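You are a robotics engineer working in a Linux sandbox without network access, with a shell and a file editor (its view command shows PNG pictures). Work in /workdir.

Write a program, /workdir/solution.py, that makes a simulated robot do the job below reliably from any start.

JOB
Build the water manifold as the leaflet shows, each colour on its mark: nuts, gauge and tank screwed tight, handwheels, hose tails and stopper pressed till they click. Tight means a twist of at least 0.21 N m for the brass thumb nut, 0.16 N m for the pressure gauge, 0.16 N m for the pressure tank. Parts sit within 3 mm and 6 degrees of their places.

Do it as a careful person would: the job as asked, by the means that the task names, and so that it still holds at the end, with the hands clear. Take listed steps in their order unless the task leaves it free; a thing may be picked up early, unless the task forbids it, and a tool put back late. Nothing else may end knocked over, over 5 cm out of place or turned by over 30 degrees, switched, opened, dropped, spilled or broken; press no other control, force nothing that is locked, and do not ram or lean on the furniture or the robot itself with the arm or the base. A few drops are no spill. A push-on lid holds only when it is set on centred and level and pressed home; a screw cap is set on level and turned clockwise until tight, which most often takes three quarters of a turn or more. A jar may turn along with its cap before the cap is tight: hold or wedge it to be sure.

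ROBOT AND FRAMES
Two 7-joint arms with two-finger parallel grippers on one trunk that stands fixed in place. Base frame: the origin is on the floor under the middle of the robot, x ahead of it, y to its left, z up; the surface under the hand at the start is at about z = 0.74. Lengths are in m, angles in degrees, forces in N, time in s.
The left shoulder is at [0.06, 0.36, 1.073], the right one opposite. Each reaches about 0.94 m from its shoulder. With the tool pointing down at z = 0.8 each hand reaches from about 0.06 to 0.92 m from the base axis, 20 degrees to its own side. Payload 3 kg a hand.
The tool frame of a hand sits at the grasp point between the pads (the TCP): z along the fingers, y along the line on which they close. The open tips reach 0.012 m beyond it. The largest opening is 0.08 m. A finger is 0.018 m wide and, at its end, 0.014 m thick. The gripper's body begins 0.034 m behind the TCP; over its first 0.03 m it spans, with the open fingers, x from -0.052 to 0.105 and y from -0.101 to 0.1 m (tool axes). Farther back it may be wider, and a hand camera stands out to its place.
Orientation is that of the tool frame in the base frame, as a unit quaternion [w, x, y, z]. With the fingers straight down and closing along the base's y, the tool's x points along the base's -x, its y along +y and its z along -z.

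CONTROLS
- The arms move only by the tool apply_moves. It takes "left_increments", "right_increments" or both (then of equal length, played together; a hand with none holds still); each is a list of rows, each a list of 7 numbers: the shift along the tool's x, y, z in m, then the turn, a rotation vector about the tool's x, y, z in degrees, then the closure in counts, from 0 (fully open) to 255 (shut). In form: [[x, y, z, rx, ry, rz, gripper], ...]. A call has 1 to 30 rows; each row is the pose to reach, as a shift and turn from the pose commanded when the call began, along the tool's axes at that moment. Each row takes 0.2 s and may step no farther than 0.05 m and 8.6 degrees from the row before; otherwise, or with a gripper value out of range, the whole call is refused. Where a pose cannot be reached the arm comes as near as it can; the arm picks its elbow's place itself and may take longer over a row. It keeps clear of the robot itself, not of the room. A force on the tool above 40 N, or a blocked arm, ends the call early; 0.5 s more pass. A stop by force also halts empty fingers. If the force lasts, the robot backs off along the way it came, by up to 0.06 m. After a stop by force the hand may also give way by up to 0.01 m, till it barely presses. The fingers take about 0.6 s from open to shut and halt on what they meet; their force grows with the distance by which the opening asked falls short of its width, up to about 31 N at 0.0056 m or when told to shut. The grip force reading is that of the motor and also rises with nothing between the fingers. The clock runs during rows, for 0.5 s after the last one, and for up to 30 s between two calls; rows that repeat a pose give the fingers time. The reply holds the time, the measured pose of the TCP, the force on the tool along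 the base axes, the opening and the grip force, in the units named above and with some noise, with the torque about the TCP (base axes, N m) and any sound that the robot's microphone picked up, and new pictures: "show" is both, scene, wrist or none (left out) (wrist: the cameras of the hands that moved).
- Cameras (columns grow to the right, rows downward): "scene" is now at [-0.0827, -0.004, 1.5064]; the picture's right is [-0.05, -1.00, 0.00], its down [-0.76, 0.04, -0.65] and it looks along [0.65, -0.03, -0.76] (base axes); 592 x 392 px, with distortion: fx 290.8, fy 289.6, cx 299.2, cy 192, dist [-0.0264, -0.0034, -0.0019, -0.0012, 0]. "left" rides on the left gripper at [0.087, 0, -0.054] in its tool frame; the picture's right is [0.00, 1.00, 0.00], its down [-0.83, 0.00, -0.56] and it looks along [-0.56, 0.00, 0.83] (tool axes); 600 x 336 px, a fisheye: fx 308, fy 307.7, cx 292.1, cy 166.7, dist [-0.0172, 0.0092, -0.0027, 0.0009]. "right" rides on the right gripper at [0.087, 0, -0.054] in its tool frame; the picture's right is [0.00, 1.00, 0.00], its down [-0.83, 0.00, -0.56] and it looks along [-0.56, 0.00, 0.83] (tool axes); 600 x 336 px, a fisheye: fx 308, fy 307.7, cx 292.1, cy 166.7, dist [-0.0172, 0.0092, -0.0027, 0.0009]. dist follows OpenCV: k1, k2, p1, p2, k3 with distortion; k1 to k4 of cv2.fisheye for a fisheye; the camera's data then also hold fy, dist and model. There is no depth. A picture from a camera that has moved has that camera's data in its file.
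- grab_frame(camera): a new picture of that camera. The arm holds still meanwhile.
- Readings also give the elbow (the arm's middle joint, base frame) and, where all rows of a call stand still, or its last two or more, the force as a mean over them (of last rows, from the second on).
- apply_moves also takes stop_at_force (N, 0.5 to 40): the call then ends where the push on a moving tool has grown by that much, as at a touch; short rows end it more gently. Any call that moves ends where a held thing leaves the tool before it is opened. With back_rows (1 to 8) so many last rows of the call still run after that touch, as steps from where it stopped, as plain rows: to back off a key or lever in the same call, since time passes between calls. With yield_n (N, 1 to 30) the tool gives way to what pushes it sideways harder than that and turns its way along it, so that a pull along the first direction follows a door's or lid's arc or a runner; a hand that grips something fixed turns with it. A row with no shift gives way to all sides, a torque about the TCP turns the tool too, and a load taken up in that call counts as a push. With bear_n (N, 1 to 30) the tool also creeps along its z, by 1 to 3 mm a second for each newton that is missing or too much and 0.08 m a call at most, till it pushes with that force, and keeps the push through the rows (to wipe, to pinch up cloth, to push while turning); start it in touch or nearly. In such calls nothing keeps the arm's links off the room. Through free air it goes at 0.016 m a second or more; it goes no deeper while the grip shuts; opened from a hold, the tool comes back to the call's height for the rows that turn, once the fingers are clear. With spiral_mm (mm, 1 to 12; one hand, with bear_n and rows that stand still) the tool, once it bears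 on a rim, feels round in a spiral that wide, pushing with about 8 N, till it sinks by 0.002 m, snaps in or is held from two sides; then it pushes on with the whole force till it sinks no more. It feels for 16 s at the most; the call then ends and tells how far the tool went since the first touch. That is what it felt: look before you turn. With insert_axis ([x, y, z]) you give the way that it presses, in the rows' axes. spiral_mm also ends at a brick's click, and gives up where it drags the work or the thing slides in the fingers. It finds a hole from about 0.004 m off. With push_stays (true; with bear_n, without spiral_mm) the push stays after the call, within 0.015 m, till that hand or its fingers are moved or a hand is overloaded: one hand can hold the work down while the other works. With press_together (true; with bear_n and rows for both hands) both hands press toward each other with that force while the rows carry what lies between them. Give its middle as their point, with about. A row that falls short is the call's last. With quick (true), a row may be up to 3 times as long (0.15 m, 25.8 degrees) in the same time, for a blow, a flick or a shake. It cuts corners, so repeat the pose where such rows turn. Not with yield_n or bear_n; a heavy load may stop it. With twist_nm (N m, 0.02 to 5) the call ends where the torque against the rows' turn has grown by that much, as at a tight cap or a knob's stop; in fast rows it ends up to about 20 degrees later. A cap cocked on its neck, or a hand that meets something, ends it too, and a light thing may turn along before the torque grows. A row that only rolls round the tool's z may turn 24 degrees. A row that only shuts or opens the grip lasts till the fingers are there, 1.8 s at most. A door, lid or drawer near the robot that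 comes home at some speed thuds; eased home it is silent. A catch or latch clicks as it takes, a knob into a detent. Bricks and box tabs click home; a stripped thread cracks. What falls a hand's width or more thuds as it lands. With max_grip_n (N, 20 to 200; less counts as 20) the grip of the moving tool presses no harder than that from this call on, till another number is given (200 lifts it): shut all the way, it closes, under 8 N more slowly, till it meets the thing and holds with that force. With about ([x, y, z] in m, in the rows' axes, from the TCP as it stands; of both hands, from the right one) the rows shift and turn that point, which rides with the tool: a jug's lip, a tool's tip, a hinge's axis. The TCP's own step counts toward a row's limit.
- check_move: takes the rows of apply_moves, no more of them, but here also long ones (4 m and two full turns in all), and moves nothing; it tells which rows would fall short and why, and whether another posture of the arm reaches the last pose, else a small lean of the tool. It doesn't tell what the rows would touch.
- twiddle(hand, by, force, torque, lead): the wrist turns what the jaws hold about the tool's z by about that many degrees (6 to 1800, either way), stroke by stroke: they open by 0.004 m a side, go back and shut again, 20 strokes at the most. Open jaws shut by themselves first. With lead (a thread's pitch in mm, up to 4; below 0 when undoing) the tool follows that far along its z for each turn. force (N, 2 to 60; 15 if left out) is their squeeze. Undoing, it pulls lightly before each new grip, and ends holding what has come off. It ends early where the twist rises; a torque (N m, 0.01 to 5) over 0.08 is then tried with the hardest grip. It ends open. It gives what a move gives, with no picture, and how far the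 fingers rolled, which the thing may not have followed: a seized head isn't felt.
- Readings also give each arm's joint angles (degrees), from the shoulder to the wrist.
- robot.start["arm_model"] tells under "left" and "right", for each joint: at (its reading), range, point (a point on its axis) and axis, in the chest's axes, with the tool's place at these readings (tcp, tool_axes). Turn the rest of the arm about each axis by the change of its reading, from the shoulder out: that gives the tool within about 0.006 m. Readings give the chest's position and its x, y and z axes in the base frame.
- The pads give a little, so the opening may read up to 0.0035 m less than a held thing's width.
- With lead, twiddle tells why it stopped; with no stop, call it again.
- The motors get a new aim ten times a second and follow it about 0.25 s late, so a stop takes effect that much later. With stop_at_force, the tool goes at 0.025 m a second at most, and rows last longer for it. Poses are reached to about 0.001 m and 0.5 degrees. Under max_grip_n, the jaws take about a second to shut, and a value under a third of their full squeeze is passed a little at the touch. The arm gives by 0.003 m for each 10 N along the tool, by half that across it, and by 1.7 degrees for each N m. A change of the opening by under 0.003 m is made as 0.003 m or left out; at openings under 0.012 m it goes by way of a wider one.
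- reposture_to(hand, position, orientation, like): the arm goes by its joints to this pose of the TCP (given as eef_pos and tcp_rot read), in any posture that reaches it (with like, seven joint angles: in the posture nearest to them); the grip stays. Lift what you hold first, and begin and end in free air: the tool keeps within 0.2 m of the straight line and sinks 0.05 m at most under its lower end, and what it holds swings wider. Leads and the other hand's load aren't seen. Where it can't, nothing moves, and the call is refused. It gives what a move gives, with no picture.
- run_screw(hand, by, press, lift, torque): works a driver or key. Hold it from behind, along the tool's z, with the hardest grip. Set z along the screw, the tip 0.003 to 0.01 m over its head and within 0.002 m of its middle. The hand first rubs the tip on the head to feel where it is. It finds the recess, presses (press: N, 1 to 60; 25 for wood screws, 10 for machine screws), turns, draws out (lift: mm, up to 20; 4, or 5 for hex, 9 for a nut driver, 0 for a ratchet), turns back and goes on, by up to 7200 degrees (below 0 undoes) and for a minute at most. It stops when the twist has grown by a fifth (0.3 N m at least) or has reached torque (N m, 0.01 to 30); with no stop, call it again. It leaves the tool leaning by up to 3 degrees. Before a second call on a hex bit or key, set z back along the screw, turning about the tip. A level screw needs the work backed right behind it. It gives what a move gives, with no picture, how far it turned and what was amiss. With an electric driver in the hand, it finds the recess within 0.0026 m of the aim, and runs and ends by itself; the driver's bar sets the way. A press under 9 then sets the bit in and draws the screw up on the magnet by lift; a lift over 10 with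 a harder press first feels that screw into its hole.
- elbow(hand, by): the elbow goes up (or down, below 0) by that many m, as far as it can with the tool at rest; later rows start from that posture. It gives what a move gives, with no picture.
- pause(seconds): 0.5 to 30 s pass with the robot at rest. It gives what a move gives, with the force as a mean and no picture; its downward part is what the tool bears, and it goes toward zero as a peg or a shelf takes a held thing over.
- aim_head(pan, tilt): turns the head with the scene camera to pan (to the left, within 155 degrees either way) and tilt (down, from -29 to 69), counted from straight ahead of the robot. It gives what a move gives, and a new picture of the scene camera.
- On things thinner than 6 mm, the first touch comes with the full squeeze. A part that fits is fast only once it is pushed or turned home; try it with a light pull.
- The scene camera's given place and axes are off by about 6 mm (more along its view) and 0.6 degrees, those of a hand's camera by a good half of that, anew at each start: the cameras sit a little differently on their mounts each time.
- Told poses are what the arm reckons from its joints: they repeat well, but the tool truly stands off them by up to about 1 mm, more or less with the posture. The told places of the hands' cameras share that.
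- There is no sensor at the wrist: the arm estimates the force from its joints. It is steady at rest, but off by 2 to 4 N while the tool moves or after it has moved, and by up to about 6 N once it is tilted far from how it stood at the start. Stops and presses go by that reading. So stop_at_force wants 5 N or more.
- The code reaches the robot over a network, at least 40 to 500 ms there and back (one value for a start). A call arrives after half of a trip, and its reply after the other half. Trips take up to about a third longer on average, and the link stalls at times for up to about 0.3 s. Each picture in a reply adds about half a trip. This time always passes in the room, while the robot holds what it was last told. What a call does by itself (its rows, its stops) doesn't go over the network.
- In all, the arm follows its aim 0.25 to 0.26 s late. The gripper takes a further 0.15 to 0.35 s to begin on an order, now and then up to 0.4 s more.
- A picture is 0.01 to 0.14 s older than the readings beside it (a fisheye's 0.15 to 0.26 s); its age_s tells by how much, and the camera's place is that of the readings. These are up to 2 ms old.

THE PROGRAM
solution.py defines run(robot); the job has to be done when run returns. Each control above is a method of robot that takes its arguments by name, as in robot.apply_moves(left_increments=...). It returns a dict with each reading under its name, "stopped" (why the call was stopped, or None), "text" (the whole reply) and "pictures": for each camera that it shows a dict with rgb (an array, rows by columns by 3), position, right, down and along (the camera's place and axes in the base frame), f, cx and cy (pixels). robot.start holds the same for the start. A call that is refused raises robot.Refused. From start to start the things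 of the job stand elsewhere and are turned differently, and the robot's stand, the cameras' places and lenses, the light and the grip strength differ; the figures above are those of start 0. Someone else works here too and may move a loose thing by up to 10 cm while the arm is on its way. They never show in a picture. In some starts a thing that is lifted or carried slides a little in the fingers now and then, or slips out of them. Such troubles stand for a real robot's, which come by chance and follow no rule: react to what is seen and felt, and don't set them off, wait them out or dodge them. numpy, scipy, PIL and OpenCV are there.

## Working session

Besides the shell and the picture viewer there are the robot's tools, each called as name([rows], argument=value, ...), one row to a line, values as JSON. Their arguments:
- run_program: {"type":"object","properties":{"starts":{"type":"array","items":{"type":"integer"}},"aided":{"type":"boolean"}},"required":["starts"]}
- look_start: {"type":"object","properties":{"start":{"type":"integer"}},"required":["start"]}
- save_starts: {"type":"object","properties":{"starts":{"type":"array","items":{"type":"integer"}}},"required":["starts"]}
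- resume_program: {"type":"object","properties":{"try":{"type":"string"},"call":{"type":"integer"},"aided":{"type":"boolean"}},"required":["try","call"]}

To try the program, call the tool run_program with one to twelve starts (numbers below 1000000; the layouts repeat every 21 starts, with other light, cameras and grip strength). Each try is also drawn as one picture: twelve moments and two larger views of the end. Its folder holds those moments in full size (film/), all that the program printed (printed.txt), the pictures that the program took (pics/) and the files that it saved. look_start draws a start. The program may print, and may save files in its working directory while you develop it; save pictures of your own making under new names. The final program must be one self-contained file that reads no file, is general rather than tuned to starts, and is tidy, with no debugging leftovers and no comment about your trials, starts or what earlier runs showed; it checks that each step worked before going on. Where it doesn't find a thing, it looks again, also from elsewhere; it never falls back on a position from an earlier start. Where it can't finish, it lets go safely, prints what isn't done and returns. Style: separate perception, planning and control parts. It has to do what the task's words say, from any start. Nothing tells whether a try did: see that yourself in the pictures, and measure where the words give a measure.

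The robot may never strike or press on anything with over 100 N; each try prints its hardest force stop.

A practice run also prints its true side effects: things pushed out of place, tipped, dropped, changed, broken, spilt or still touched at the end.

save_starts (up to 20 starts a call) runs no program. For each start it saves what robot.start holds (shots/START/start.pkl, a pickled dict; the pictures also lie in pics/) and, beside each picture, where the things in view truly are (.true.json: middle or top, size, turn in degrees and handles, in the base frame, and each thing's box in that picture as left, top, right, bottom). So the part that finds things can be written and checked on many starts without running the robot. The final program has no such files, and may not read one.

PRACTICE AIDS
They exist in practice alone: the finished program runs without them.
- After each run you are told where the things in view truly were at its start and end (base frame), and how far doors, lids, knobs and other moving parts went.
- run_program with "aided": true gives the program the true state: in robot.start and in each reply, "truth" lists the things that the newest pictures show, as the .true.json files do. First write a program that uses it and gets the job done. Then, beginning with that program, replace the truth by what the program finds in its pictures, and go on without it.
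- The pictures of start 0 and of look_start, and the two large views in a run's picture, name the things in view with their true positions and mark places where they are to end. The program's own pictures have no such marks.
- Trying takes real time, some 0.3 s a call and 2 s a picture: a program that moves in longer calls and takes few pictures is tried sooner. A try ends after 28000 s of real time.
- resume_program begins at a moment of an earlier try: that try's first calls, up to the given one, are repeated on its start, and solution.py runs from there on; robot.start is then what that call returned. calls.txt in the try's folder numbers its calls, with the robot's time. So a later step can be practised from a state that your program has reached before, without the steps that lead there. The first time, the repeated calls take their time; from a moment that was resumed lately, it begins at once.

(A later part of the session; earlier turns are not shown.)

```bash
cd /workdir; cat dev/src/00_head.py dev/src/10_geometry.py dev/src/20_shapes.py
```

```text
"""Builds the water manifold with two arms and their wrist cameras.

The file has five parts: geometry, the shapes of the kit, perception, planning and control.
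Lengths are in metres and angles in degrees unless a name says otherwise.
"""
import itertools
from dataclasses import dataclass, replace
from functools import cache, cached_property

import cv2
import numpy as np
from scipy.linalg import block_diag
from scipy.spatial.distance import cdist
from scipy.spatial.transform import Rotation
from scipy.special import expit

MM = 0.001
SIDES = ("left", "right")


# ======================================================================================
# Geometry
# ======================================================================================

AHEAD, LEFT, UP = np.eye(3)


def norm(vectors):
    return np.linalg.norm(vectors, axis=-1)


def unit(vectors):
    vectors = np.asarray(vectors, float)
    return vectors / (norm(vectors)[..., None] + 1e-12)


def wrap(degrees):
    return (degrees + 180) % 360 - 180


def angle_between(a, b):
    return np.degrees(np.arccos(np.clip(np.dot(unit(a), unit(b)), -1, 1)))


def heading(vector):
    return np.degrees(np.arctan2(vector[..., 1], vector[..., 0]))


def spun(rotation_vector):
    return Rotation.from_rotvec(rotation_vector).as_matrix()


def turn(axis, degrees):
    return spun(unit(axis) * np.radians(degrees))


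def swing(a, b):
    """The shortest rotation that takes direction a to direction b."""
    axis = np.cross(a, b)
    if norm(axis) < 1e-9:
        axis = np.cross(a, LEFT if abs(a[1]) < 0.9 else AHEAD)
    return turn(axis, angle_between(a, b))


def axes_from(z, y):
    """Axes with the given z, and a y as near to the given one as can be."""
    z = unit(z)
    x = unit(np.cross(y, z))
    return np.column_stack([x, np.cross(z, x), z])


def tool_axes(spin=0.0, pointing=-UP):
    """Axes of a tool that points down, is spun about the vertical and then swung to `pointing`."""
    return swing(-UP, pointing) @ turn(UP, spin) @ np.diag([-1.0, 1, -1])


def spin_of(axes):
    return heading(-swing(axes[:, 2], -UP) @ axes[:, 0])


class Pose:
    """A position p and axes R (as columns)."""

    def __init__(self, p=(0, 0, 0), R=np.eye(3)):
        self.p, self.R = np.array(p, float), np.array(R, float)
        self.x, self.y, self.z = self.R.T

    def __matmul__(self, other):
        return Pose(self.p + self.R @ other.p, self.R @ other.R)

    def inverse(self):
        return Pose(-self.p @ self.R, self.R.T)

    def apply(self, points):
        return np.asarray(points) @ self.R.T + self.p

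    def local(self, points):
        return (np.asarray(points) - self.p) @ self.R

    def shifted(self, vector):
        return Pose(self.p + vector, self.R)

    def turned(self, rotation, about=None):
        about = self.p if about is None else about
        return Pose(about + rotation @ (self.p - about), rotation @ self.R)

    def backed(self, distance):
        return self.shifted(-distance * self.z)

    def is_near(self, other, distance, degrees):
        return norm(self.p - other.p) < distance and np.trace(self.R.T @ other.R) > 1 + 2 * np.cos(np.radians(degrees))


def flat_pose(position, yaw):
    return Pose(position, turn(UP, yaw))


class Chain:
    """Kinematics of one arm, from the model that the robot gives."""

    MARGINS = np.radians([(5, -5), (5, -5), (5, -5), (23, -4), (12, -12), (6, -6), (16, -16)])

    def __init__(self, model, chest):
        self.rest = np.radians(model["at"])
        self.limits = np.radians(model["range"]) + self.MARGINS
        self.points = chest.apply(model["point"])
        self.axes = unit(np.array(model["axis"]) @ chest.R.T)
        self.tool = chest @ Pose(model["tcp"], np.transpose(model["tool_axes"]))
        self.shoulder = self.points[0]

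    def forward(self, joints):
        """Tool position, tool axes, joint axes and joint points for rows of joint angles (rad)."""
        R, t = np.tile(np.eye(3), (len(joints), 1, 1)), np.zeros((len(joints), 3))
        axes, points = [], []
        for axis, point, change in zip(self.axes, self.points, (joints - self.rest).T):
            axes.append(R @ axis)
            points.append(R @ point + t)
            Q = spun(axes[-1] * change[:, None])
            R, t = Q @ R, np.einsum("nij,nj->ni", Q, t - points[-1]) + points[-1]
        return R @ self.tool.p + t, R @ self.tool.R, np.stack(axes, 1), np.stack(points, 1)

    def solve(self, poses):
        """Elbow-up joint angles for each pose, and whether they lie safely within the limits."""
        goal_p, goal_R = np.array([pose.p for pose in poses]), np.array([pose.R for pose in poses])
        joints, free = np.tile(self.rest, (len(poses), 1)), [0, 1, 3, 4, 5]
        joints[:, 2] = 0
        joints[:, 0] = self.axes[0, 2] * np.radians(heading(goal_p - 0.2 * goal_R[..., 2] - self.shoulder))
        for _ in range(14):
            p, R, axes, points = self.forward(joints)
            miss = np.hstack([goal_p - p, 0.2 * (goal_R[..., 2] - R[..., 2])])
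            J = np.concatenate([np.cross(axes, p[:, None] - points), 0.2 * np.cross(axes, R[:, None, :, 2])], 2)[:, free]
            step = np.linalg.solve(J @ J.transpose(0, 2, 1) + 2e-4 * np.eye(5), J @ miss[..., None])[..., 0]
            joints[:, free] += step / np.maximum(1, 2 * np.abs(step).max(1, keepdims=True))
        roll = np.arctan2((np.cross(R[..., 0], goal_R[..., 0]) * axes[:, 6]).sum(1), (R[..., 0] * goal_R[..., 0]).sum(1))
        middle = self.limits[6].mean()
        joints[:, 6] = middle + np.radians(wrap(np.degrees(joints[:, 6] + roll - middle)))
        inside = (joints > self.limits[:, 0]) & (joints < self.limits[:, 1])
        return joints, inside.all(1) & (norm(miss) < 3 * MM)

    def spin_change(self, joints, start, goal):
        """The tool's spin from its present pose to a goal, the way round that the wrist's range allows."""
        senses = np.array([self.axes[0, 2], -np.sign(self.axes[6] @ self.tool.z)])
        rough = np.degrees(senses @ (self.solve([goal])[0][0] - joints)[[0, 6]] + self.axes[0, 2] * -joints[2])
        return rough + wrap(spin_of(goal.R) - spin_of(start.R) - rough)

    def roll_range(self, joints):
        """How far the wrist can still roll the tool about its z: backwards (negative) and forwards."""
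        return np.sort(np.degrees(self.limits[6] - joints[6]) * np.sign(self.axes[6] @ self.tool.z))

    def deflection(self, joints, offsets):
        """How far small offsets of the joints carry the tool from its told pose."""
        _, _, axes, points = self.forward(joints[None])
        return Pose(offsets @ np.cross(points[0], axes[0]), spun(offsets @ axes[0]))


# ======================================================================================
# Shapes of the kit, the bench and the hand (tables in mm)
# ======================================================================================

RED, BLUE, BRASS, BLACK, PALE, GREY, WOOD, BENCH, HOLE = range(9)


@dataclass
class Solid:
    """A convex piece of one colour: the points that span it, and points all over its surface."""
    colour: int
    corners: np.ndarray
    skin: np.ndarray

    @cached_property
    def bounds(self):
        return self.corners.min(0), self.corners.max(0)


def circle(radius, height, count):
    angles = np.arange(count) * 2 * np.pi / count
    return np.column_stack([radius * np.cos(angles), radius * np.sin(angles), np.full(count, height)])


def lathe(colour, *profile, at=(0, 0)):
    """A turned piece from (height, radius) pairs."""
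    edge = np.array([(profile[0][0], 0), *profile, (profile[-1][0], 0)], float)
    stations = np.vstack([np.linspace(a, b, int(norm(b - a) / 4) + 1, endpoint=False) for a, b in zip(edge, edge[1:])])
    skin = np.vstack([circle(radius, height, int(1.6 * radius) + 1) for height, radius in stations])
    corners = np.vstack([circle(radius, height, 32) for height, radius in profile])
    return Solid(colour, (corners + [*at, 0]) * MM, (skin + [*at, 0]) * MM)


def cuboid(colour, *spans, spacing=5):
    grid = np.array(list(itertools.product(*(np.linspace(a, b, int((b - a) / spacing) + 2) for a, b in spans))))
    outside = ((grid == grid.min(0)) | (grid == grid.max(0))).any(1)
    return Solid(colour, np.array(list(itertools.product(*spans))) * MM, grid[outside] * MM)


@dataclass(eq=False)
class Kind:
    """One sort of part. Its z runs along its axis, from the foot that goes on or into the block."""
    name: str
    solids: list
    count: int = 1
    rests: tuple = (0,)        # the tilts at which it rests on a level top
    leans: tuple = ()          # tilts at which it may lean on something
    grips: tuple = ()          # (height of the TCP, width, angles between the hand and the axis)
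    end_grip: tuple = ()       # (height of the TCP, width, distance off the axis) to take it by its ends
    touch: float = 0.0         # height of its foot over the block where it can first meet something
    entered: float = 0.0       # height of its foot once it is on or in, before it is pressed or screwed
    seated: float = 0.0        # height of its foot in the end
    clicks: bool = False
    turns: float = 0.0
    torque: float = 0.0

    @cached_property
    def skin(self):
        return np.vstack([solid.skin for solid in self.solids])

    @cached_property
    def length(self):
        return self.skin[:, 2].max()

    @cached_property
    def middle(self):
        return (self.skin.min(0) + self.skin.max(0)) / 2

    @cached_property
    def radius(self):
        return norm(self.skin - self.middle).max()

    @cached_property
    def colours(self):
        return sorted({solid.colour for solid in self.solids})

    @property
    def is_tippy(self):
        """Whether it has to be screwed in some way before it stands by itself."""
        return self.touch - self.entered < 5 * MM

    @property
    def pitch(self):
        return (self.entered - self.seated) / self.turns

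    @cached_property
    def installed(self):
        """What shows of it above the block."""
        solids = [solid for solid in self.solids if solid.bounds[1][2] > 1 * MM - self.seated]
        return replace(self, solids=solids)


@dataclass(eq=False)
class Body:
    kind: Kind
    pose: Pose
    views: tuple = ()          # the views that show it in this pose

    @property
    def centre(self):
        return self.pose.apply(self.kind.middle)

    @property
    def tilt(self):
        return angle_between(self.pose.z, UP)

    @cached_property
    def skin(self):
        return self.pose.apply(self.kind.skin)


ALONG, ACROSS, REVERSED = (0, 25, 45), (90, 70, 110, 130), (180, 155)


def cartridge(name, colour):
    return Kind(f"{name} cartridge", [
        lathe(BRASS, (0, 9.5), (2, 11.3), (24, 11.3)), lathe(colour, (24, 14.9), (31.5, 14.9)),
        lathe(BRASS, (31.5, 5.7), (51, 5.7)), lathe(BRASS, (51, 4), (60.5, 4))],
        count=2, rests=(0, 81), leans=(60, 100), grips=((45, 11.4, ALONG), (12, 22.6, ACROSS)), end_grip=(30, 60.5, 0),
        entered=-24 * MM, seated=-24 * MM)


def hose_tail(name, colour, count):
    return Kind(f"{name} hose tail", [
        lathe(colour, (0, 4.5), (1.5, 5.8), (24.3, 5.8)), lathe(colour, (24.3, 10.2), (37.8, 10.2)),
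        lathe(colour, (37.8, 4.7), (62, 4.7)), *(lathe(colour, (foot, 5.9), (foot + 7, 4.8)) for foot in (41, 48, 55))],
        count=count, rests=(0, 90, 180), leans=(70, 110), end_grip=(31, 62, 0),
        grips=((51, 11.5, ALONG), (12, 11.6, ACROSS + REVERSED), (25, 20.4, ACROSS)),
        entered=-22.7 * MM, seated=-24 * MM, clicks=True)


def handwheel(name, colour):
    return Kind(f"{name} handwheel", [
        lathe(colour, (0, 15.2), (3, 16.7), (12, 16.7), (14.5, 15.1)), lathe(PALE, (14.5, 6.7), (15, 6.7))],
        count=2, rests=(0, 180), leans=(35, 90, 145), grips=((13, 33.4, ALONG), (7, 33.4, (135,)), (1.5, 33.4, REVERSED)),
        touch=37 * MM, entered=29.3 * MM, seated=28 * MM, clicks=True)


THREAD = lathe(BRASS, (0, 4.7), (1, 5.7), (12, 5.7))
CARTRIDGES = {RED: cartridge("red", RED), BLUE: cartridge("blue", BLUE)}
HANDWHEELS = {RED: handwheel("red", RED), BLUE: handwheel("blue", BLUE)}
STOPPER = Kind("blanking stopper", [lathe(BLACK, (0, 4.3), (2, 5.8), (24.3, 5.8)), lathe(BLACK, (24.3, 10.3), (37.7, 10.3))],
               rests=(0, 79, 180), leans=(100,), end_grip=(19, 37.7, 0),
               grips=((38, 20.6, ALONG), (11, 11.6, ACROSS + REVERSED)),
               entered=-22.7 * MM, seated=-24 * MM, clicks=True)
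TAILS = {RED: hose_tail("red", RED, 1), BLUE: hose_tail("blue", BLUE, 2), BLACK: STOPPER}
NUT = Kind("thumb nut", [lathe(BLACK, (0, 3), (0.1, 3)), lathe(BRASS, (0.1, 7), (6.2, 7)),
                         lathe(BRASS, (6.2, 14.3), (15.3, 14.3)), lathe(BLACK, (15.3, 3), (15.4, 3))],
           count=2, rests=(0, 180), leans=(35, 90, 145), grips=((15, 28.6, ALONG), (9, 28.6, (135,)), (2, 28.6, REVERSED)),
           touch=30 * MM, entered=19.3 * MM, seated=13 * MM, turns=6.0, torque=0.21)
GAUGE = Kind("pressure gauge", [THREAD, lathe(BRASS, (12, 8.4), (31.4, 8.4)), lathe(BLACK, (31.4, 20.6), (49.5, 20.6)),
                                lathe(PALE, (49.5, 19.2), (50, 19.2))],
             rests=(0, 65, 90, 180), end_grip=(25, 50, 0),
             grips=((47, 41.2, ALONG), (19, 16.8, ACROSS), (15, 16.8, ACROSS + REVERSED)),
             entered=-2.5 * MM, seated=-8 * MM, turns=3.5, torque=0.16)
TANK = Kind("pressure tank", [
    THREAD, lathe(BRASS, (12, 9), (32, 9)), lathe(BLACK, (101, 3.8), (111.6, 3.8)),
    lathe(BRASS, (32, 11), (36, 19), (40, 23.6), (44, 25.1), (89, 25.1), (93, 23.6), (97, 19), (101, 11))],
    rests=(0, 90), leans=(75,), grips=((85, 50.2, ALONG), (55, 50.2, ACROSS)), end_grip=(66.5, 69, 22),
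    entered=-2.5 * MM, seated=-8 * MM, turns=3.5, torque=0.16)
ROUND_PARTS = [*CARTRIDGES.values(), *TAILS.values(), *HANDWHEELS.values(), NUT, GAUGE, TANK]

PORT_XS, END_X, VALVE_ROW, TAIL_ROW = (-78, -26, 26, 78), 134, -30, 30
VALVE_MARKS, TAIL_MARKS = (BLUE, BLUE, RED, RED), (BLUE, BLUE, RED, BLACK)
PLATE = Kind("keeper plate", [cuboid(GREY, (-149, 149), (-16, 16), (0, 5)),
                              *(lathe(HOLE, (5, 8), (5.1, 8), at=(x, 0)) for x in PORT_XS),
                              *(lathe(HOLE, (5, 4), (5.1, 4), at=(x, 0)) for x in (-END_X, END_X))],
             touch=37 * MM, entered=8 * MM, seated=8 * MM)


def mark(colour, radius, x, y):
    return lathe(colour, (0, radius), (0.1, radius), at=(x, y))


# The block's origin lies on its top, amid the coloured marks.
MARKS = Kind("marks", [*(mark(colour, 17.5, x, VALVE_ROW) for x, colour in zip(PORT_XS, VALVE_MARKS)),
                       *(mark(colour, 13, x, TAIL_ROW) for x, colour in zip(PORT_XS, TAIL_MARKS)),
                       *(mark(BRASS, 10.4, x, TAIL_ROW) for x in (-END_X, END_X))])
BLOCK = Kind("block", [
    cuboid(WOOD, (-173, 173), (-72, 68), (-50, -38)), cuboid(PALE, (-158, 158), (-60, 56), (-38, 0)),
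    cuboid(BLUE, (-184, -158), (-7, 7), (-27, -13)), cuboid(RED, (158, 184), (-7, 7), (-27, -13)), *MARKS.solids,
    *(lathe(BRASS, (0, 7), (8, 7), at=(x, VALVE_ROW)) for x in (-END_X, END_X)),
    *(lathe(GREY, (8, 3), (30, 3), at=(x, VALVE_ROW)) for x in (-END_X, END_X))])
BLOCK_HEIGHT, BOARD_HEIGHT, BENCH_HEIGHT = 50 * MM, 9 * MM, 0.74

# The board's origin lies amid its top; it carries ring holders and two cradles for the plate.
BOARD = Kind("board", [cuboid(WOOD, (-420, 420), (-165, 165), (-0.1, 0), spacing=1000)])
BOARD_RIM = Kind("rim", [*(cuboid(WOOD, (-420, 420), (y, y), (-9, 0)) for y in (-165, 165)),
                         *(cuboid(WOOD, (x, x), (-165, 165), (-9, 0)) for x in (-420, 420))])
HOLDERS = Kind("holders", [
    *(lathe(WOOD, (0, radius), (height, radius), at=(side * x, y)) for side in (-1, 1) for x, y, radius, height in (
        (250, -125, 12, 12), (325, -125, 12, 12), (250, 20, 17.5, 8), (325, 20, 17.5, 8), (270, 115, 18, 12))),
    *(cuboid(WOOD, (x - 5, x + 5), (-137, -93), (0, 10)) for x in (-104, 104))])

# The leaflet's origin lies amid its lower edge, with y up the sheet.
LEAFLET = Kind("leaflet", [cuboid(GREY, (-210, 210), (0, 300), (-1, 0))])
LEAFLET_SLOPE = 62


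@dataclass(eq=False)
class Slot:
    """The place of a part on the block."""
    kind: Kind
    x: float
    y: float

    def pose(self, block, height):
        return block @ Pose([self.x * MM, self.y * MM, height])

    def __str__(self):
        return f"{self.kind.name} at {self.x:+} mm along the block"


# The parts in the order that the leaflet gives.
SLOTS = [*(Slot(CARTRIDGES[colour], x, VALVE_ROW) for x, colour in zip(PORT_XS, VALVE_MARKS)),
         Slot(PLATE, 0, VALVE_ROW), Slot(NUT, -END_X, VALVE_ROW), Slot(NUT, END_X, VALVE_ROW),
         *(Slot(TAILS[colour], x, TAIL_ROW) for x, colour in zip(PORT_XS, TAIL_MARKS)),
         *(Slot(HANDWHEELS[colour], x, VALVE_ROW) for x, colour in zip(PORT_XS, VALVE_MARKS)),
         Slot(GAUGE, -END_X, TAIL_ROW), Slot(TANK, END_X, TAIL_ROW)]


def hand_boxes(gap):
    """The hand as boxes in the tool frame: the fingers, then palm, housing, camera, stalk and wrist."""
    h = gap / 2 / MM
    finger = [((-9, 9), (h, h + 14), (-34, 12)), ((-10, 10), (h, h + 19), (-34, -6)), ((-11, 11), (h, h + 26), (-34, -16))]
    mirrored = [(x, (-y[1], -y[0]), z) for x, y, z in finger]
    body = [((-18, 18), (-101, 101), (-60, -34)), ((-23, 23), (-102, 102), (-100, -60)), ((-27, 27), (-70, 70), (-100, -40)),
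            ((-53, -25), (-20, 20), (-82, -38)), ((70, 118), (-20, 20), (-85, -41)), ((25, 75), (-12, 12), (-100, -60)),
            ((-60, 60), (-60, 60), (-290, -100))]
    return np.array(finger + mirrored + body) * MM


FINGER_BOXES, FINGER_REACH, WIDEST_OPENING = 6, 12 * MM, 80 * MM


def box_corners(boxes):
    return boxes[:, [0, 1, 2], np.array(list(itertools.product((0, 1), repeat=3)))]
```

View /workdir/runs/012_start9/film.png

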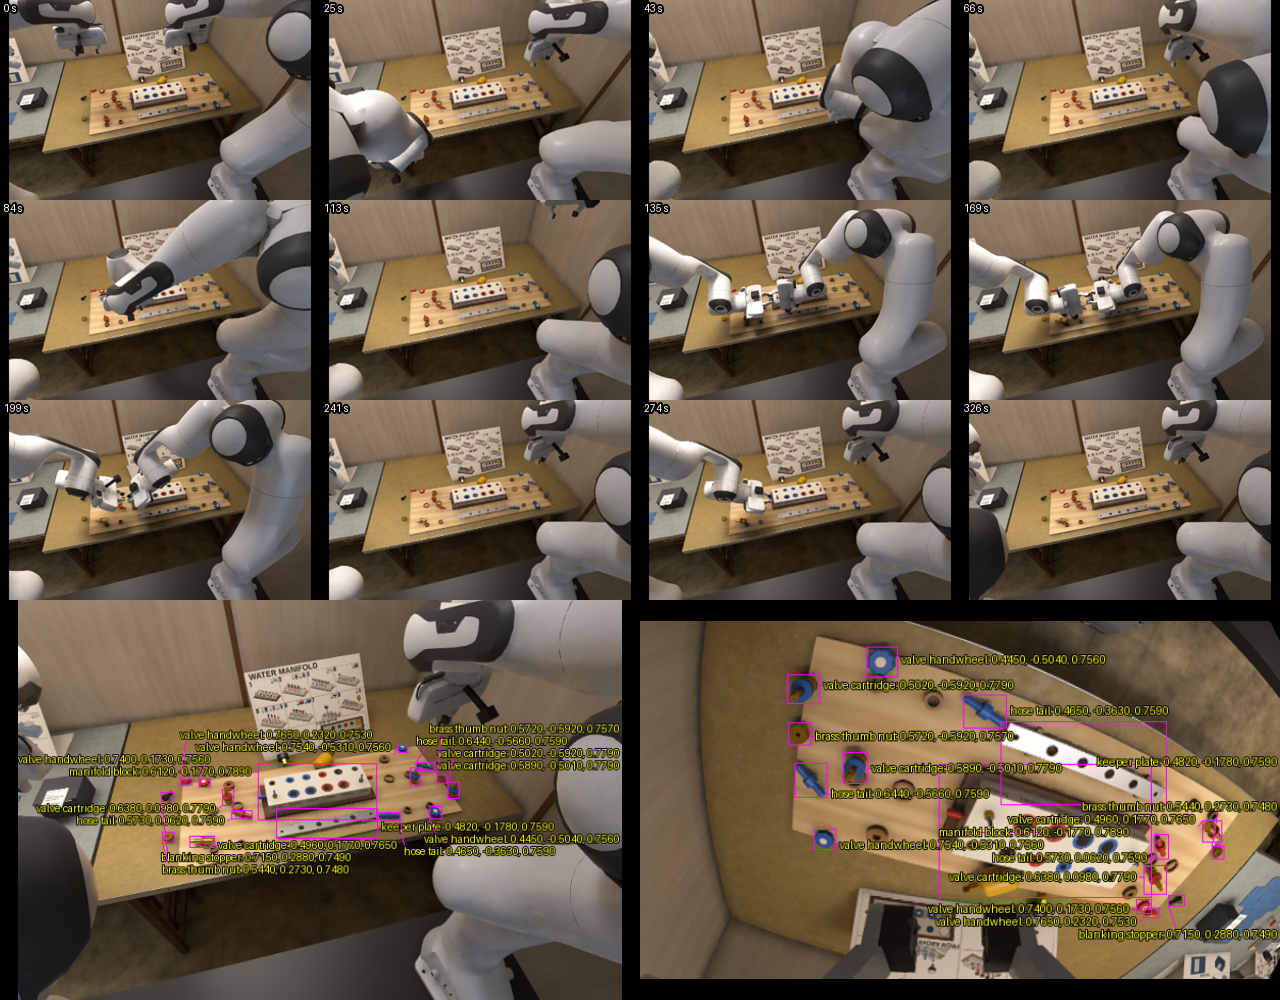

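```bash
cd /workdir; ls runs/012_start9/film; python3 -c "
import cv2,glob,numpy as np
fs=sorted(glob.glob('runs/012_start9/film/*'))
ims=[cv2.imread(f) for f in fs]
print([(f,i.shape) for f,i in zip(fs,ims)])
t=[]
for f,i in zip(fs,ims):
    if i.shape==ims[0].shape:
        h,w=i.shape[:2]
        c=cv2.resize(i[int(.35*h):int(.75*h),int(.1*w):int(.55*w)],(500,300),interpolation=cv2.INTER_CUBIC); cv2.putText(c,f.split('/')[-1],(5,20),0,0.6,(255,255,255),2); t.append(c)
t=t[:12]
cv2.imwrite('v/a.png',np.vstack([np.hstack(t[i:i+3]) for i in range(0,12,3)]))
"
```

```text
00_0s.png
01_25s.png
02_43s.png
03_66s.png
04_84s.png
05_113s.png
06_135s.png
07_169s.png
08_199s.png
09_241s.png
10_274s.png
11_326s.png
[('runs/012_start9/film/00_0s.png', (400, 640, 3)), ('runs/012_start9/film/01_25s.png', (400, 640, 3)), ('runs/012_start9/film/02_43s.png', (400, 640, 3)), ('runs/012_start9/film/03_66s.png', (400, 640, 3)), ('runs/012_start9/film/04_84s.png', (400, 640, 3)), ('runs/012_start9/film/05_113s.png', (400, 640, 3)), ('runs/012_start9/film/06_135s.png', (400, 640, 3)), ('runs/012_start9/film/07_169s.png', (400, 640, 3)), ('runs/012_start9/film/08_199s.png', (400, 640, 3)), ('runs/012_start9/film/09_241s.png', (400, 640, 3)), ('runs/012_start9/film/10_274s.png', (400, 640, 3)), ('runs/012_start9/film/11_326s.png', (400, 640, 3))]
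```

View /workdir/v/a.png

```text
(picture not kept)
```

```bash
cd /workdir; cat dev/src/30_views.py
```

```text
# ======================================================================================
# Perception: pictures, colours and the fitting of shapes
# ======================================================================================

USUAL_WHITE = np.array([200.0, 190, 175])


def sample(image, pixels):
    """The image at (column, row) positions, given in an array of rows and columns; zero outside it."""
    return cv2.remap(image, pixels.astype(np.float32), None, cv2.INTER_LINEAR)


def fill(canvas, pixels, value):
    hull = cv2.convexHull(np.clip(pixels * 16, -1e6, 1e6).astype(np.int32))
    cv2.fillConvexPoly(canvas, hull, value, shift=4)


def chroma(rgb):
    """Redness and yellowness, which hardly change with light and shade."""
    return -np.diff(np.log(rgb + 4.0), axis=-1)


def haze(image):
    small = cv2.resize(image, None, fx=1 / 8, fy=1 / 8, interpolation=cv2.INTER_AREA)
    return cv2.resize(cv2.GaussianBlur(small, (0, 0), 3), image.shape[::-1])


def colour_odds(rgb, white):
    """For each colour, from -1 (surely not) to 1 (surely), given how the camera shows the block's top."""
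    smooth = cv2.GaussianBlur(rgb, (0, 0), 0.6)
    redness, yellowness = np.moveaxis(chroma(smooth) - chroma(white), -1, 0).astype(np.float32)
    light = smooth[..., 0] / np.float32(white[0])
    red = expit((redness - 0.48 - 0.2 * np.maximum(yellowness - 0.2, 0)) / 0.04)
    blue = expit((-0.27 - yellowness - 0.5 * redness) / 0.04)
    brass = expit((yellowness - 0.7) / 0.05) * (1 - red)
    grey = expit((0.2 - yellowness - 0.5 * redness) / 0.03) * (1 - blue)
    brown = np.clip(1 - red - blue - brass - grey, 1e-4, 1)
    ground = haze(brown * light) / haze(brown)
    dark = expit((np.minimum(0.45, 0.8 * ground) - light) / 0.03)
    sooty = expit((0.5 - light / ground) / 0.04) * expit((0.36 - redness) / 0.03)
    black = np.maximum(grey * dark + brown * sooty, expit((0.36 - light / ground) / 0.03) * brass)
    black *= 1 - cv2.dilate(blue, np.ones((5, 5)))
    bright = expit((light / ground - 1.03) / 0.03)
    brass = np.maximum(brass, bright * expit((yellowness - 0.26 - 2.8 * redness) / 0.04) * expit((yellowness - 0.1) / 0.03))
    brass = np.maximum(brass, bright * cv2.morphologyEx(brass, cv2.MORPH_CLOSE, np.ones((9, 9))))
    wood = expit((0.14 + 1.3 * redness - yellowness) / 0.025)
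    chances = [red, blue, brass, black, grey * (1 - dark), grey, brown * wood, brown * (1 - wood), 1 - grey]
    return 2 * np.stack(chances, -1) - 1


class View:
    """A picture of a wrist camera, with the state of its arm."""

    def __init__(self, picture, side, joints, tool, gap):
        self.rgb, self.side, self.joints, self.told_tool, self.gap = picture["rgb"], side, joints, tool, gap
        self.focal, self.middle = np.array([picture["f"], picture["fy"]]), np.array([picture["cx"], picture["cy"]])
        self.distortion = np.r_[picture["dist"][::-1], 1]
        self.told = Pose(picture["position"], axes_from(picture["along"], picture["down"]))
        self.pose, self.tool, self.white = self.told, tool, USUAL_WHITE

    def calibrate(self, calibration):
        deflection = calibration.deflection(self.joints)
        self.pose, self.tool = deflection @ self.told @ calibration.mount, deflection @ self.told_tool
        if self.white is not calibration.white:
            self.white = calibration.white
            self.__dict__.pop("odds", None)
        return self

    def project(self, points):
        local = self.pose.local(points)
        off_axis = norm(local[..., :2])[..., None] + 1e-12
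        angle = np.minimum(np.arctan2(off_axis, local[..., 2:]), 1.6)
        return self.middle + self.focal * angle * np.polyval(self.distortion, angle ** 2) * local[..., :2] / off_axis

    @cached_property
    def open(self):
        """1 where the picture shows the scene, 0 at its rim and on the fingers."""
        rows, columns = np.indices(self.rgb.shape[:2])
        mask = (np.hypot(columns - self.middle[0], rows - self.middle[1]) < 1.02 * self.focal[0]).astype(np.uint8)
        for corners in box_corners(hand_boxes(self.gap)[:FINGER_BOXES]):
            fill(mask, self.project(self.tool.apply(corners)), 0)
        return cv2.erode(mask, np.ones((7, 7), np.uint8), borderValue=0).astype(np.float32)

    @cached_property
    def odds(self):
        return colour_odds(self.shades, self.white) * self.open[..., None]

    @cached_property
    def shades(self):
        return self.rgb.astype(np.float32)

    def shows(self, points):
        return sample(self.open, self.project(np.reshape(points, (1, -1, 3))))[0] > 0.5

    def steepness(self, point):
        return angle_between(self.pose.p - point, UP)


class Lens:
    """An ideal camera at `eye` that is aimed at `target`; its picture is in metres at the target."""

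    def __init__(self, eye, target):
        self.eye, self.target, self.distance = eye, target, norm(target - eye)
        self.pose = Pose(eye, swing(UP, target - eye))

    def project(self, points):
        local = self.pose.local(points)
        return self.distance * local[..., :2] / np.maximum(local[..., 2:], 0.05 * self.distance)

    def back_to_front(self, body):
        eye = body.pose.local(self.eye)
        level = [abs(np.clip(eye[2], solid.bounds[0][2], solid.bounds[1][2]) - eye[2]) for solid in body.kind.solids]
        return [body.kind.solids[i] for i in np.argsort(level, kind="stable")[::-1]]

    def neighbours(self, bodies, radius):
        """The solids of other bodies near the target in the picture, and whether each may hide it."""
        for body in bodies:
            eye, target = body.pose.local(self.eye), body.pose.local(self.target)
            depth = self.pose.local(body.centre)[2]
            if depth > 2 * body.kind.radius and norm(self.project(body.centre)) > radius + 2 * body.kind.radius * self.distance / depth:
                continue
            for solid in body.kind.solids:
                nearest = np.clip(target, *solid.bounds)
                points = body.pose.apply(solid.corners if len(solid.corners) > 8 or depth > 2 * body.kind.radius else solid.skin)
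                points = points[unit(points - self.eye) @ self.pose.z > 0.2]
                if len(points) > 2:
                    yield body.kind, solid.colour, self.project(points), np.dot(target - nearest, eye - nearest) < 0


def hull_of(flat):
    """Indices of the convex hull of flat points, and the outward normal of the edge after each."""
    ring = cv2.convexHull((flat / MM).astype(np.float32), returnPoints=False)[:, 0]
    edges = unit(flat[np.roll(ring, -1)] - flat[ring])
    return ring, edges[:, ::-1] * [1, -1]


def outside_by(flat, points):
    """How far each point lies outside the convex hull of the flat points (negative inside)."""
    ring, normals = hull_of(flat)
    return (points @ normals.T - (flat[ring] * normals).sum(1)).max(1)


def outline(body, eye, others=(), spacing=1.5 * MM):
    """Points on the body's visible colour borders, with their tangents and the colour within."""
    lens = Lens(eye, body.centre)
    spacing = max(spacing, body.kind.radius / 60)
    solids = lens.back_to_front(body)
    corners = [body.pose.apply(solid.corners) for solid in solids]
    flats = [lens.project(points) for points in corners]
    screens = [flat for _, _, flat, in_front in lens.neighbours(others, body.kind.radius) if in_front]
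    found = []
    for i, solid in enumerate(solids):
        ring, normals = hull_of(flats[i])
        start, step = corners[i][ring], corners[i][np.roll(ring, -1)] - corners[i][ring]
        lengths = norm(step) * norm(np.cross(unit(step), unit(start - eye))) + 1e-9
        along = np.arange(spacing / 2, lengths.sum(), spacing)
        edge = np.searchsorted(np.cumsum(lengths), along)
        points = start[edge] + step[edge] * (1 - (np.cumsum(lengths)[edge] - along) / lengths[edge])[:, None]
        flat, keep = lens.project(points), np.ones(len(points), bool)
        for behind, solid_behind in zip(flats[:i], solids):
            covered = outside_by(behind, flat + 0.5 * MM * normals[edge]) < 0
            keep[covered] = solid_behind.colour != solid.colour
        for screen in flats[i + 1:] + screens:
            keep &= outside_by(screen, flat) > 0.5 * MM
        found.append((points[keep], unit(step[edge])[keep], np.full(keep.sum(), solid.colour)))
    return [np.concatenate(column) for column in zip(*found)]


@dataclass
class Borders:
    """How far a view shows a border off each point of an outline (in pixels), and how sure that is.

    `slopes` tells how each point moves towards its border as the body shifts and turns about its centre.
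    """
    slopes: np.ndarray
    offsets: np.ndarray
    weights: np.ndarray

    @staticmethod
    def joined(many):
        return Borders(*(np.concatenate(column) for column in zip(*((b.slopes, b.offsets, b.weights) for b in many))))

    def step(self, scale, stiffness, moved):
        """The change that best meets the borders, against a spring that is already stretched by `moved`."""
        step, spring = np.zeros(len(moved)), stiffness.T @ stiffness
        for _ in range(5):
            trust = self.weights / (1 + ((self.offsets - self.slopes @ step) / scale) ** 2)
            step = np.linalg.solve(self.slopes.T @ (trust[:, None] * self.slopes) + spring,
                                   self.slopes.T @ (trust * self.offsets) - spring @ moved)
        return step

    def judge(self, body, step):
        misses = np.where(self.weights > 0.3, np.minimum(np.abs(self.offsets - self.slopes @ step) / 1.2, 1), 1)
        met = int((misses < 1).sum())
        return Fit(body, met / max(len(misses), 1), met, misses.mean() if met else 1.0)


def find_borders(view, body, reach, others=()):
    """Looks up to `reach` pixels to each side of the outline: by colour, and over a short reach by sharpness."""
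    points, tangents, colours = outline(body, view.pose.p, others)
    if not len(points):
        return Borders(np.zeros((0, 6)), np.zeros(0), np.zeros(0))
    pixels, each, span = view.project(points), np.arange(len(points)), 6
    normals = unit(view.project(points + 0.1 * MM * tangents) - pixels)[:, ::-1] * [1, -1]
    steps = np.arange(-2 * reach - span, 2 * reach + span + 1) / 2
    lines = pixels[:, None] + steps[:, None] * normals[:, None]
    total = np.pad(np.cumsum(sample(view.odds, lines)[each, :, colours], 1), ((0, 0), (1, 0)))
    index = np.arange(span, len(steps) - span)
    contrast = (total[:, index] - total[:, index - span] - total[:, index + span + 1] + total[:, index + 1]) / (2 * span)
    merit = contrast * (1 - 0.3 * (steps[index] / reach) ** 2)
    if reach <= 2:
        shades = sample(view.shades, lines)
        merit = norm(shades[:, index + 1] + shades[:, index + 2] - shades[:, index - 1] - shades[:, index - 2])
    best = np.clip(merit.argmax(1), 1, len(index) - 2)
    before, peak, after = (merit[each, best + k] for k in (-1, 0, 1))
    offsets = steps[index][best] + 0.25 * np.clip((after - before) / np.maximum(2 * peak - before - after, 1e-6), -1, 1)
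    weights = np.clip(2.5 * contrast[each, best] - 0.25, 0, 1) * (peak >= np.maximum(before, after))
    push = np.stack([((view.project(points + 0.1 * MM * d) - pixels) * normals).sum(1) for d in np.eye(3)], 1) / (0.1 * MM)
    shown = sample(view.open, lines[:, [span - 2, len(steps) // 2, 1 - span]]).min(1) > 0.9
    return Borders(np.hstack([push, np.cross(points - body.centre, push)])[shown], offsets[shown], weights[shown])


@dataclass
class Fit:
    body: Body
    agreement: float   # the share of the outline that lies on a border in the pictures
    support: int       # the number of outline points that do
    error: float       # how far the outline lies off them, from 0 to 1


SWELL = 0.4   # pixels by which glare and blur may widen a whole outline
FREE = (0.02, 0.02, 0.02, 30, 30, 30)
FLAT = (0.05, 0.05, 1e-5, 0.005, 0.005, 30)
STANDING = (0.02, 0.02, 0.1 * MM, 0.005, 0.005, 1)
UNROLLED = (0.02, 0.02, 0.02, 0.005, 30, 30)
TOUCH_UP = (2 * MM, 2 * MM, 0.1 * MM, 0.2, 0.2, 2)
NUDGED = (3 * MM, 3 * MM, 0.01 * MM, 0.005, 0.005, 0.3)
IN_HAND = (1.5 * MM, 0.3 * MM, 1.5 * MM, 0.5, 2, 0.5)
IN_SLOT = (0.2 * MM, 0.2 * MM, 5 * MM, 0.1, 0.1, 0.1)


def springs(leeway):
    return 1 / np.r_[leeway[:3], np.radians(leeway[3:])]


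def fit_pose(body, views, reaches=(6, 4, 3, 2, 2), leeway=FREE, axes=np.eye(3), others=()):
    """Moves the body until its outline meets the views; `leeway` limits shifts and turns along `axes`."""
    stiffness = block_diag(springs(leeway)[:, None] * np.kron(np.eye(2), axes.T), 1 / SWELL)
    start, moved = body, np.zeros(6)
    for reach in reaches:
        borders = Borders.joined([find_borders(view, body, reach, others) for view in views])
        borders.slopes = np.column_stack([borders.slopes, np.ones(len(borders.slopes))])
        step = borders.step(0.4 * reach, stiffness, np.r_[moved, 0])
        moved += step[:6]
        body = Body(body.kind, start.pose.turned(spun(moved[3:]), start.centre).shifted(moved[:3]), tuple(views))
    return borders.judge(body, step)


class Chip:
    """An undistorted cut-out of a view round a point, without what other bodies hide or account for."""

    def __init__(self, view, centre, radius, others, cell=1.5 * MM, hiding=True):
        self.lens, self.cell, self.half = Lens(view.pose.p, centre), cell, int(radius / cell)
        span = np.arange(-self.half, self.half + 1) * cell
        self.points = self.lens.pose.apply(np.stack([*np.meshgrid(span, span), np.full((len(span),) * 2, self.lens.distance)], -1))
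        self.odds = np.ascontiguousarray(np.moveaxis(sample(view.odds, view.project(self.points)), -1, 0))
        masks = np.zeros((len(self.odds) + 1, *self.odds.shape[1:]), np.uint8)
        for kind, colour, flat, in_front in self.lens.neighbours(others, 1.5 * radius):
            accounted = range(HOLE) if kind is LEAFLET else {colour, BLACK, PALE, GREY}
            for channel in [-1] if in_front and hiding else accounted:
                fill(masks[channel], self.half + flat / cell, 1)
        masks = np.array([cv2.dilate(mask, np.ones((3, 3), np.uint8)) for mask in masks]) > 0
        self.odds[masks[-1] | masks[:-1] & (self.odds > 0)] = 0

    def project(self, points):
        return self.half + self.lens.project(points) / self.cell

    def paint(self, body):
        """The body's colours in this picture, without their blurred borders."""
        canvas = np.full(self.odds.shape[1:], 255, np.uint8)
        for solid in self.lens.back_to_front(body):
            fill(canvas, self.project(body.pose.apply(solid.corners)), solid.colour)
        cross = cv2.getStructuringElement(cv2.MORPH_CROSS, (3, 3))
        canvas[cv2.morphologyEx(canvas, cv2.MORPH_GRADIENT, cross) > 0] = 255
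        return canvas

    def evidence(self, body):
        """The colour odds summed over the body's picture, the area of it that shows and its whole area, in square mm."""
        canvas = self.paint(body)
        rows, columns = np.nonzero(canvas != 255)
        odds = self.odds[canvas[rows, columns], rows, columns]
        return (self.cell / MM) ** 2 * np.array([odds.sum(), np.count_nonzero(odds), len(odds)])

    def evidence_when_shifted(self, body, shifts):
        """The same sum, with the body shifted in the picture by each of `shifts`."""
        canvas = self.paint(body)
        left, top, width, height = cv2.boundingRect((canvas != 255).astype(np.uint8))
        cut = canvas[top:top + height, left:left + width]
        response = sum(cv2.matchTemplate(self.odds[colour], (cut == colour).astype(np.float32), cv2.TM_CCORR)
                       for colour in body.kind.colours)
        return (self.cell / MM) ** 2 * sample(response, shifts + [left, top])

    def blobs(self):
        """The area, colour and middle of each patch in a part's colour."""
        for colour in (RED, BLUE, BRASS, BLACK, PALE):
            mask = cv2.morphologyEx((self.odds[colour] > 0.3).astype(np.uint8), cv2.MORPH_OPEN, np.ones((3, 3), np.uint8))
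            _, labels, stats, _ = cv2.connectedComponentsWithStats(mask)
            for label, area in enumerate(stats[1:, 4] * (self.cell / MM) ** 2, 1):
                yield area, colour, self.points[labels == label].mean(0)


class FloorPlan:
    """The colour odds on a level plane, from the views that look most steeply on each spot."""

    def __init__(self, views, height, middle, half_size, cell=3 * MM):
        self.cell = cell
        self.corner = np.r_[np.subtract(middle[:2], half_size), height]
        rows, columns = np.indices((2 * np.array(half_size)[::-1] / cell).astype(int))
        self.points = self.corner + np.stack([columns, rows, 0 * rows], -1) * cell
        total, weight = 0, 1e-9
        for view in views:
            pixels = view.project(self.points)
            steep = (unit(view.pose.p - self.points)[..., 2:] ** 10).astype(np.float32)
            total = total + steep * sample(view.odds, pixels)
            weight = weight + steep * sample(view.open, pixels)[..., None]
        self.odds = (total / weight).astype(np.float32)

    def match(self, patches, yaws):
        """Where a flat pattern of (colour, weight, corners) fits best: its pose, and its mean odds."""
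        best = (-np.inf, None)
        for yaw in yaws:
            turned = [(corners @ turn(UP, yaw).T)[:, :2] / self.cell for _, _, corners in patches]
            low, high = np.floor(np.vstack(turned).min(0)), np.ceil(np.vstack(turned).max(0))
            templates = {colour: np.zeros((high - low + 1).astype(int)[::-1], np.float32) for colour, _, _ in patches}
            for (colour, weight, _), flat in zip(patches, turned):
                fill(templates[colour], flat - low, weight)
            response = sum(cv2.matchTemplate(np.ascontiguousarray(self.odds[..., colour]), template, cv2.TM_CCORR)
                           for colour, template in templates.items())
            _, peak, _, place = cv2.minMaxLoc(response / sum(np.abs(t).sum() for t in templates.values()))
            if peak > best[0]:
                best = (peak, flat_pose(self.corner + np.r_[place - low, 0] * self.cell, yaw))
        return best[1], best[0]
```

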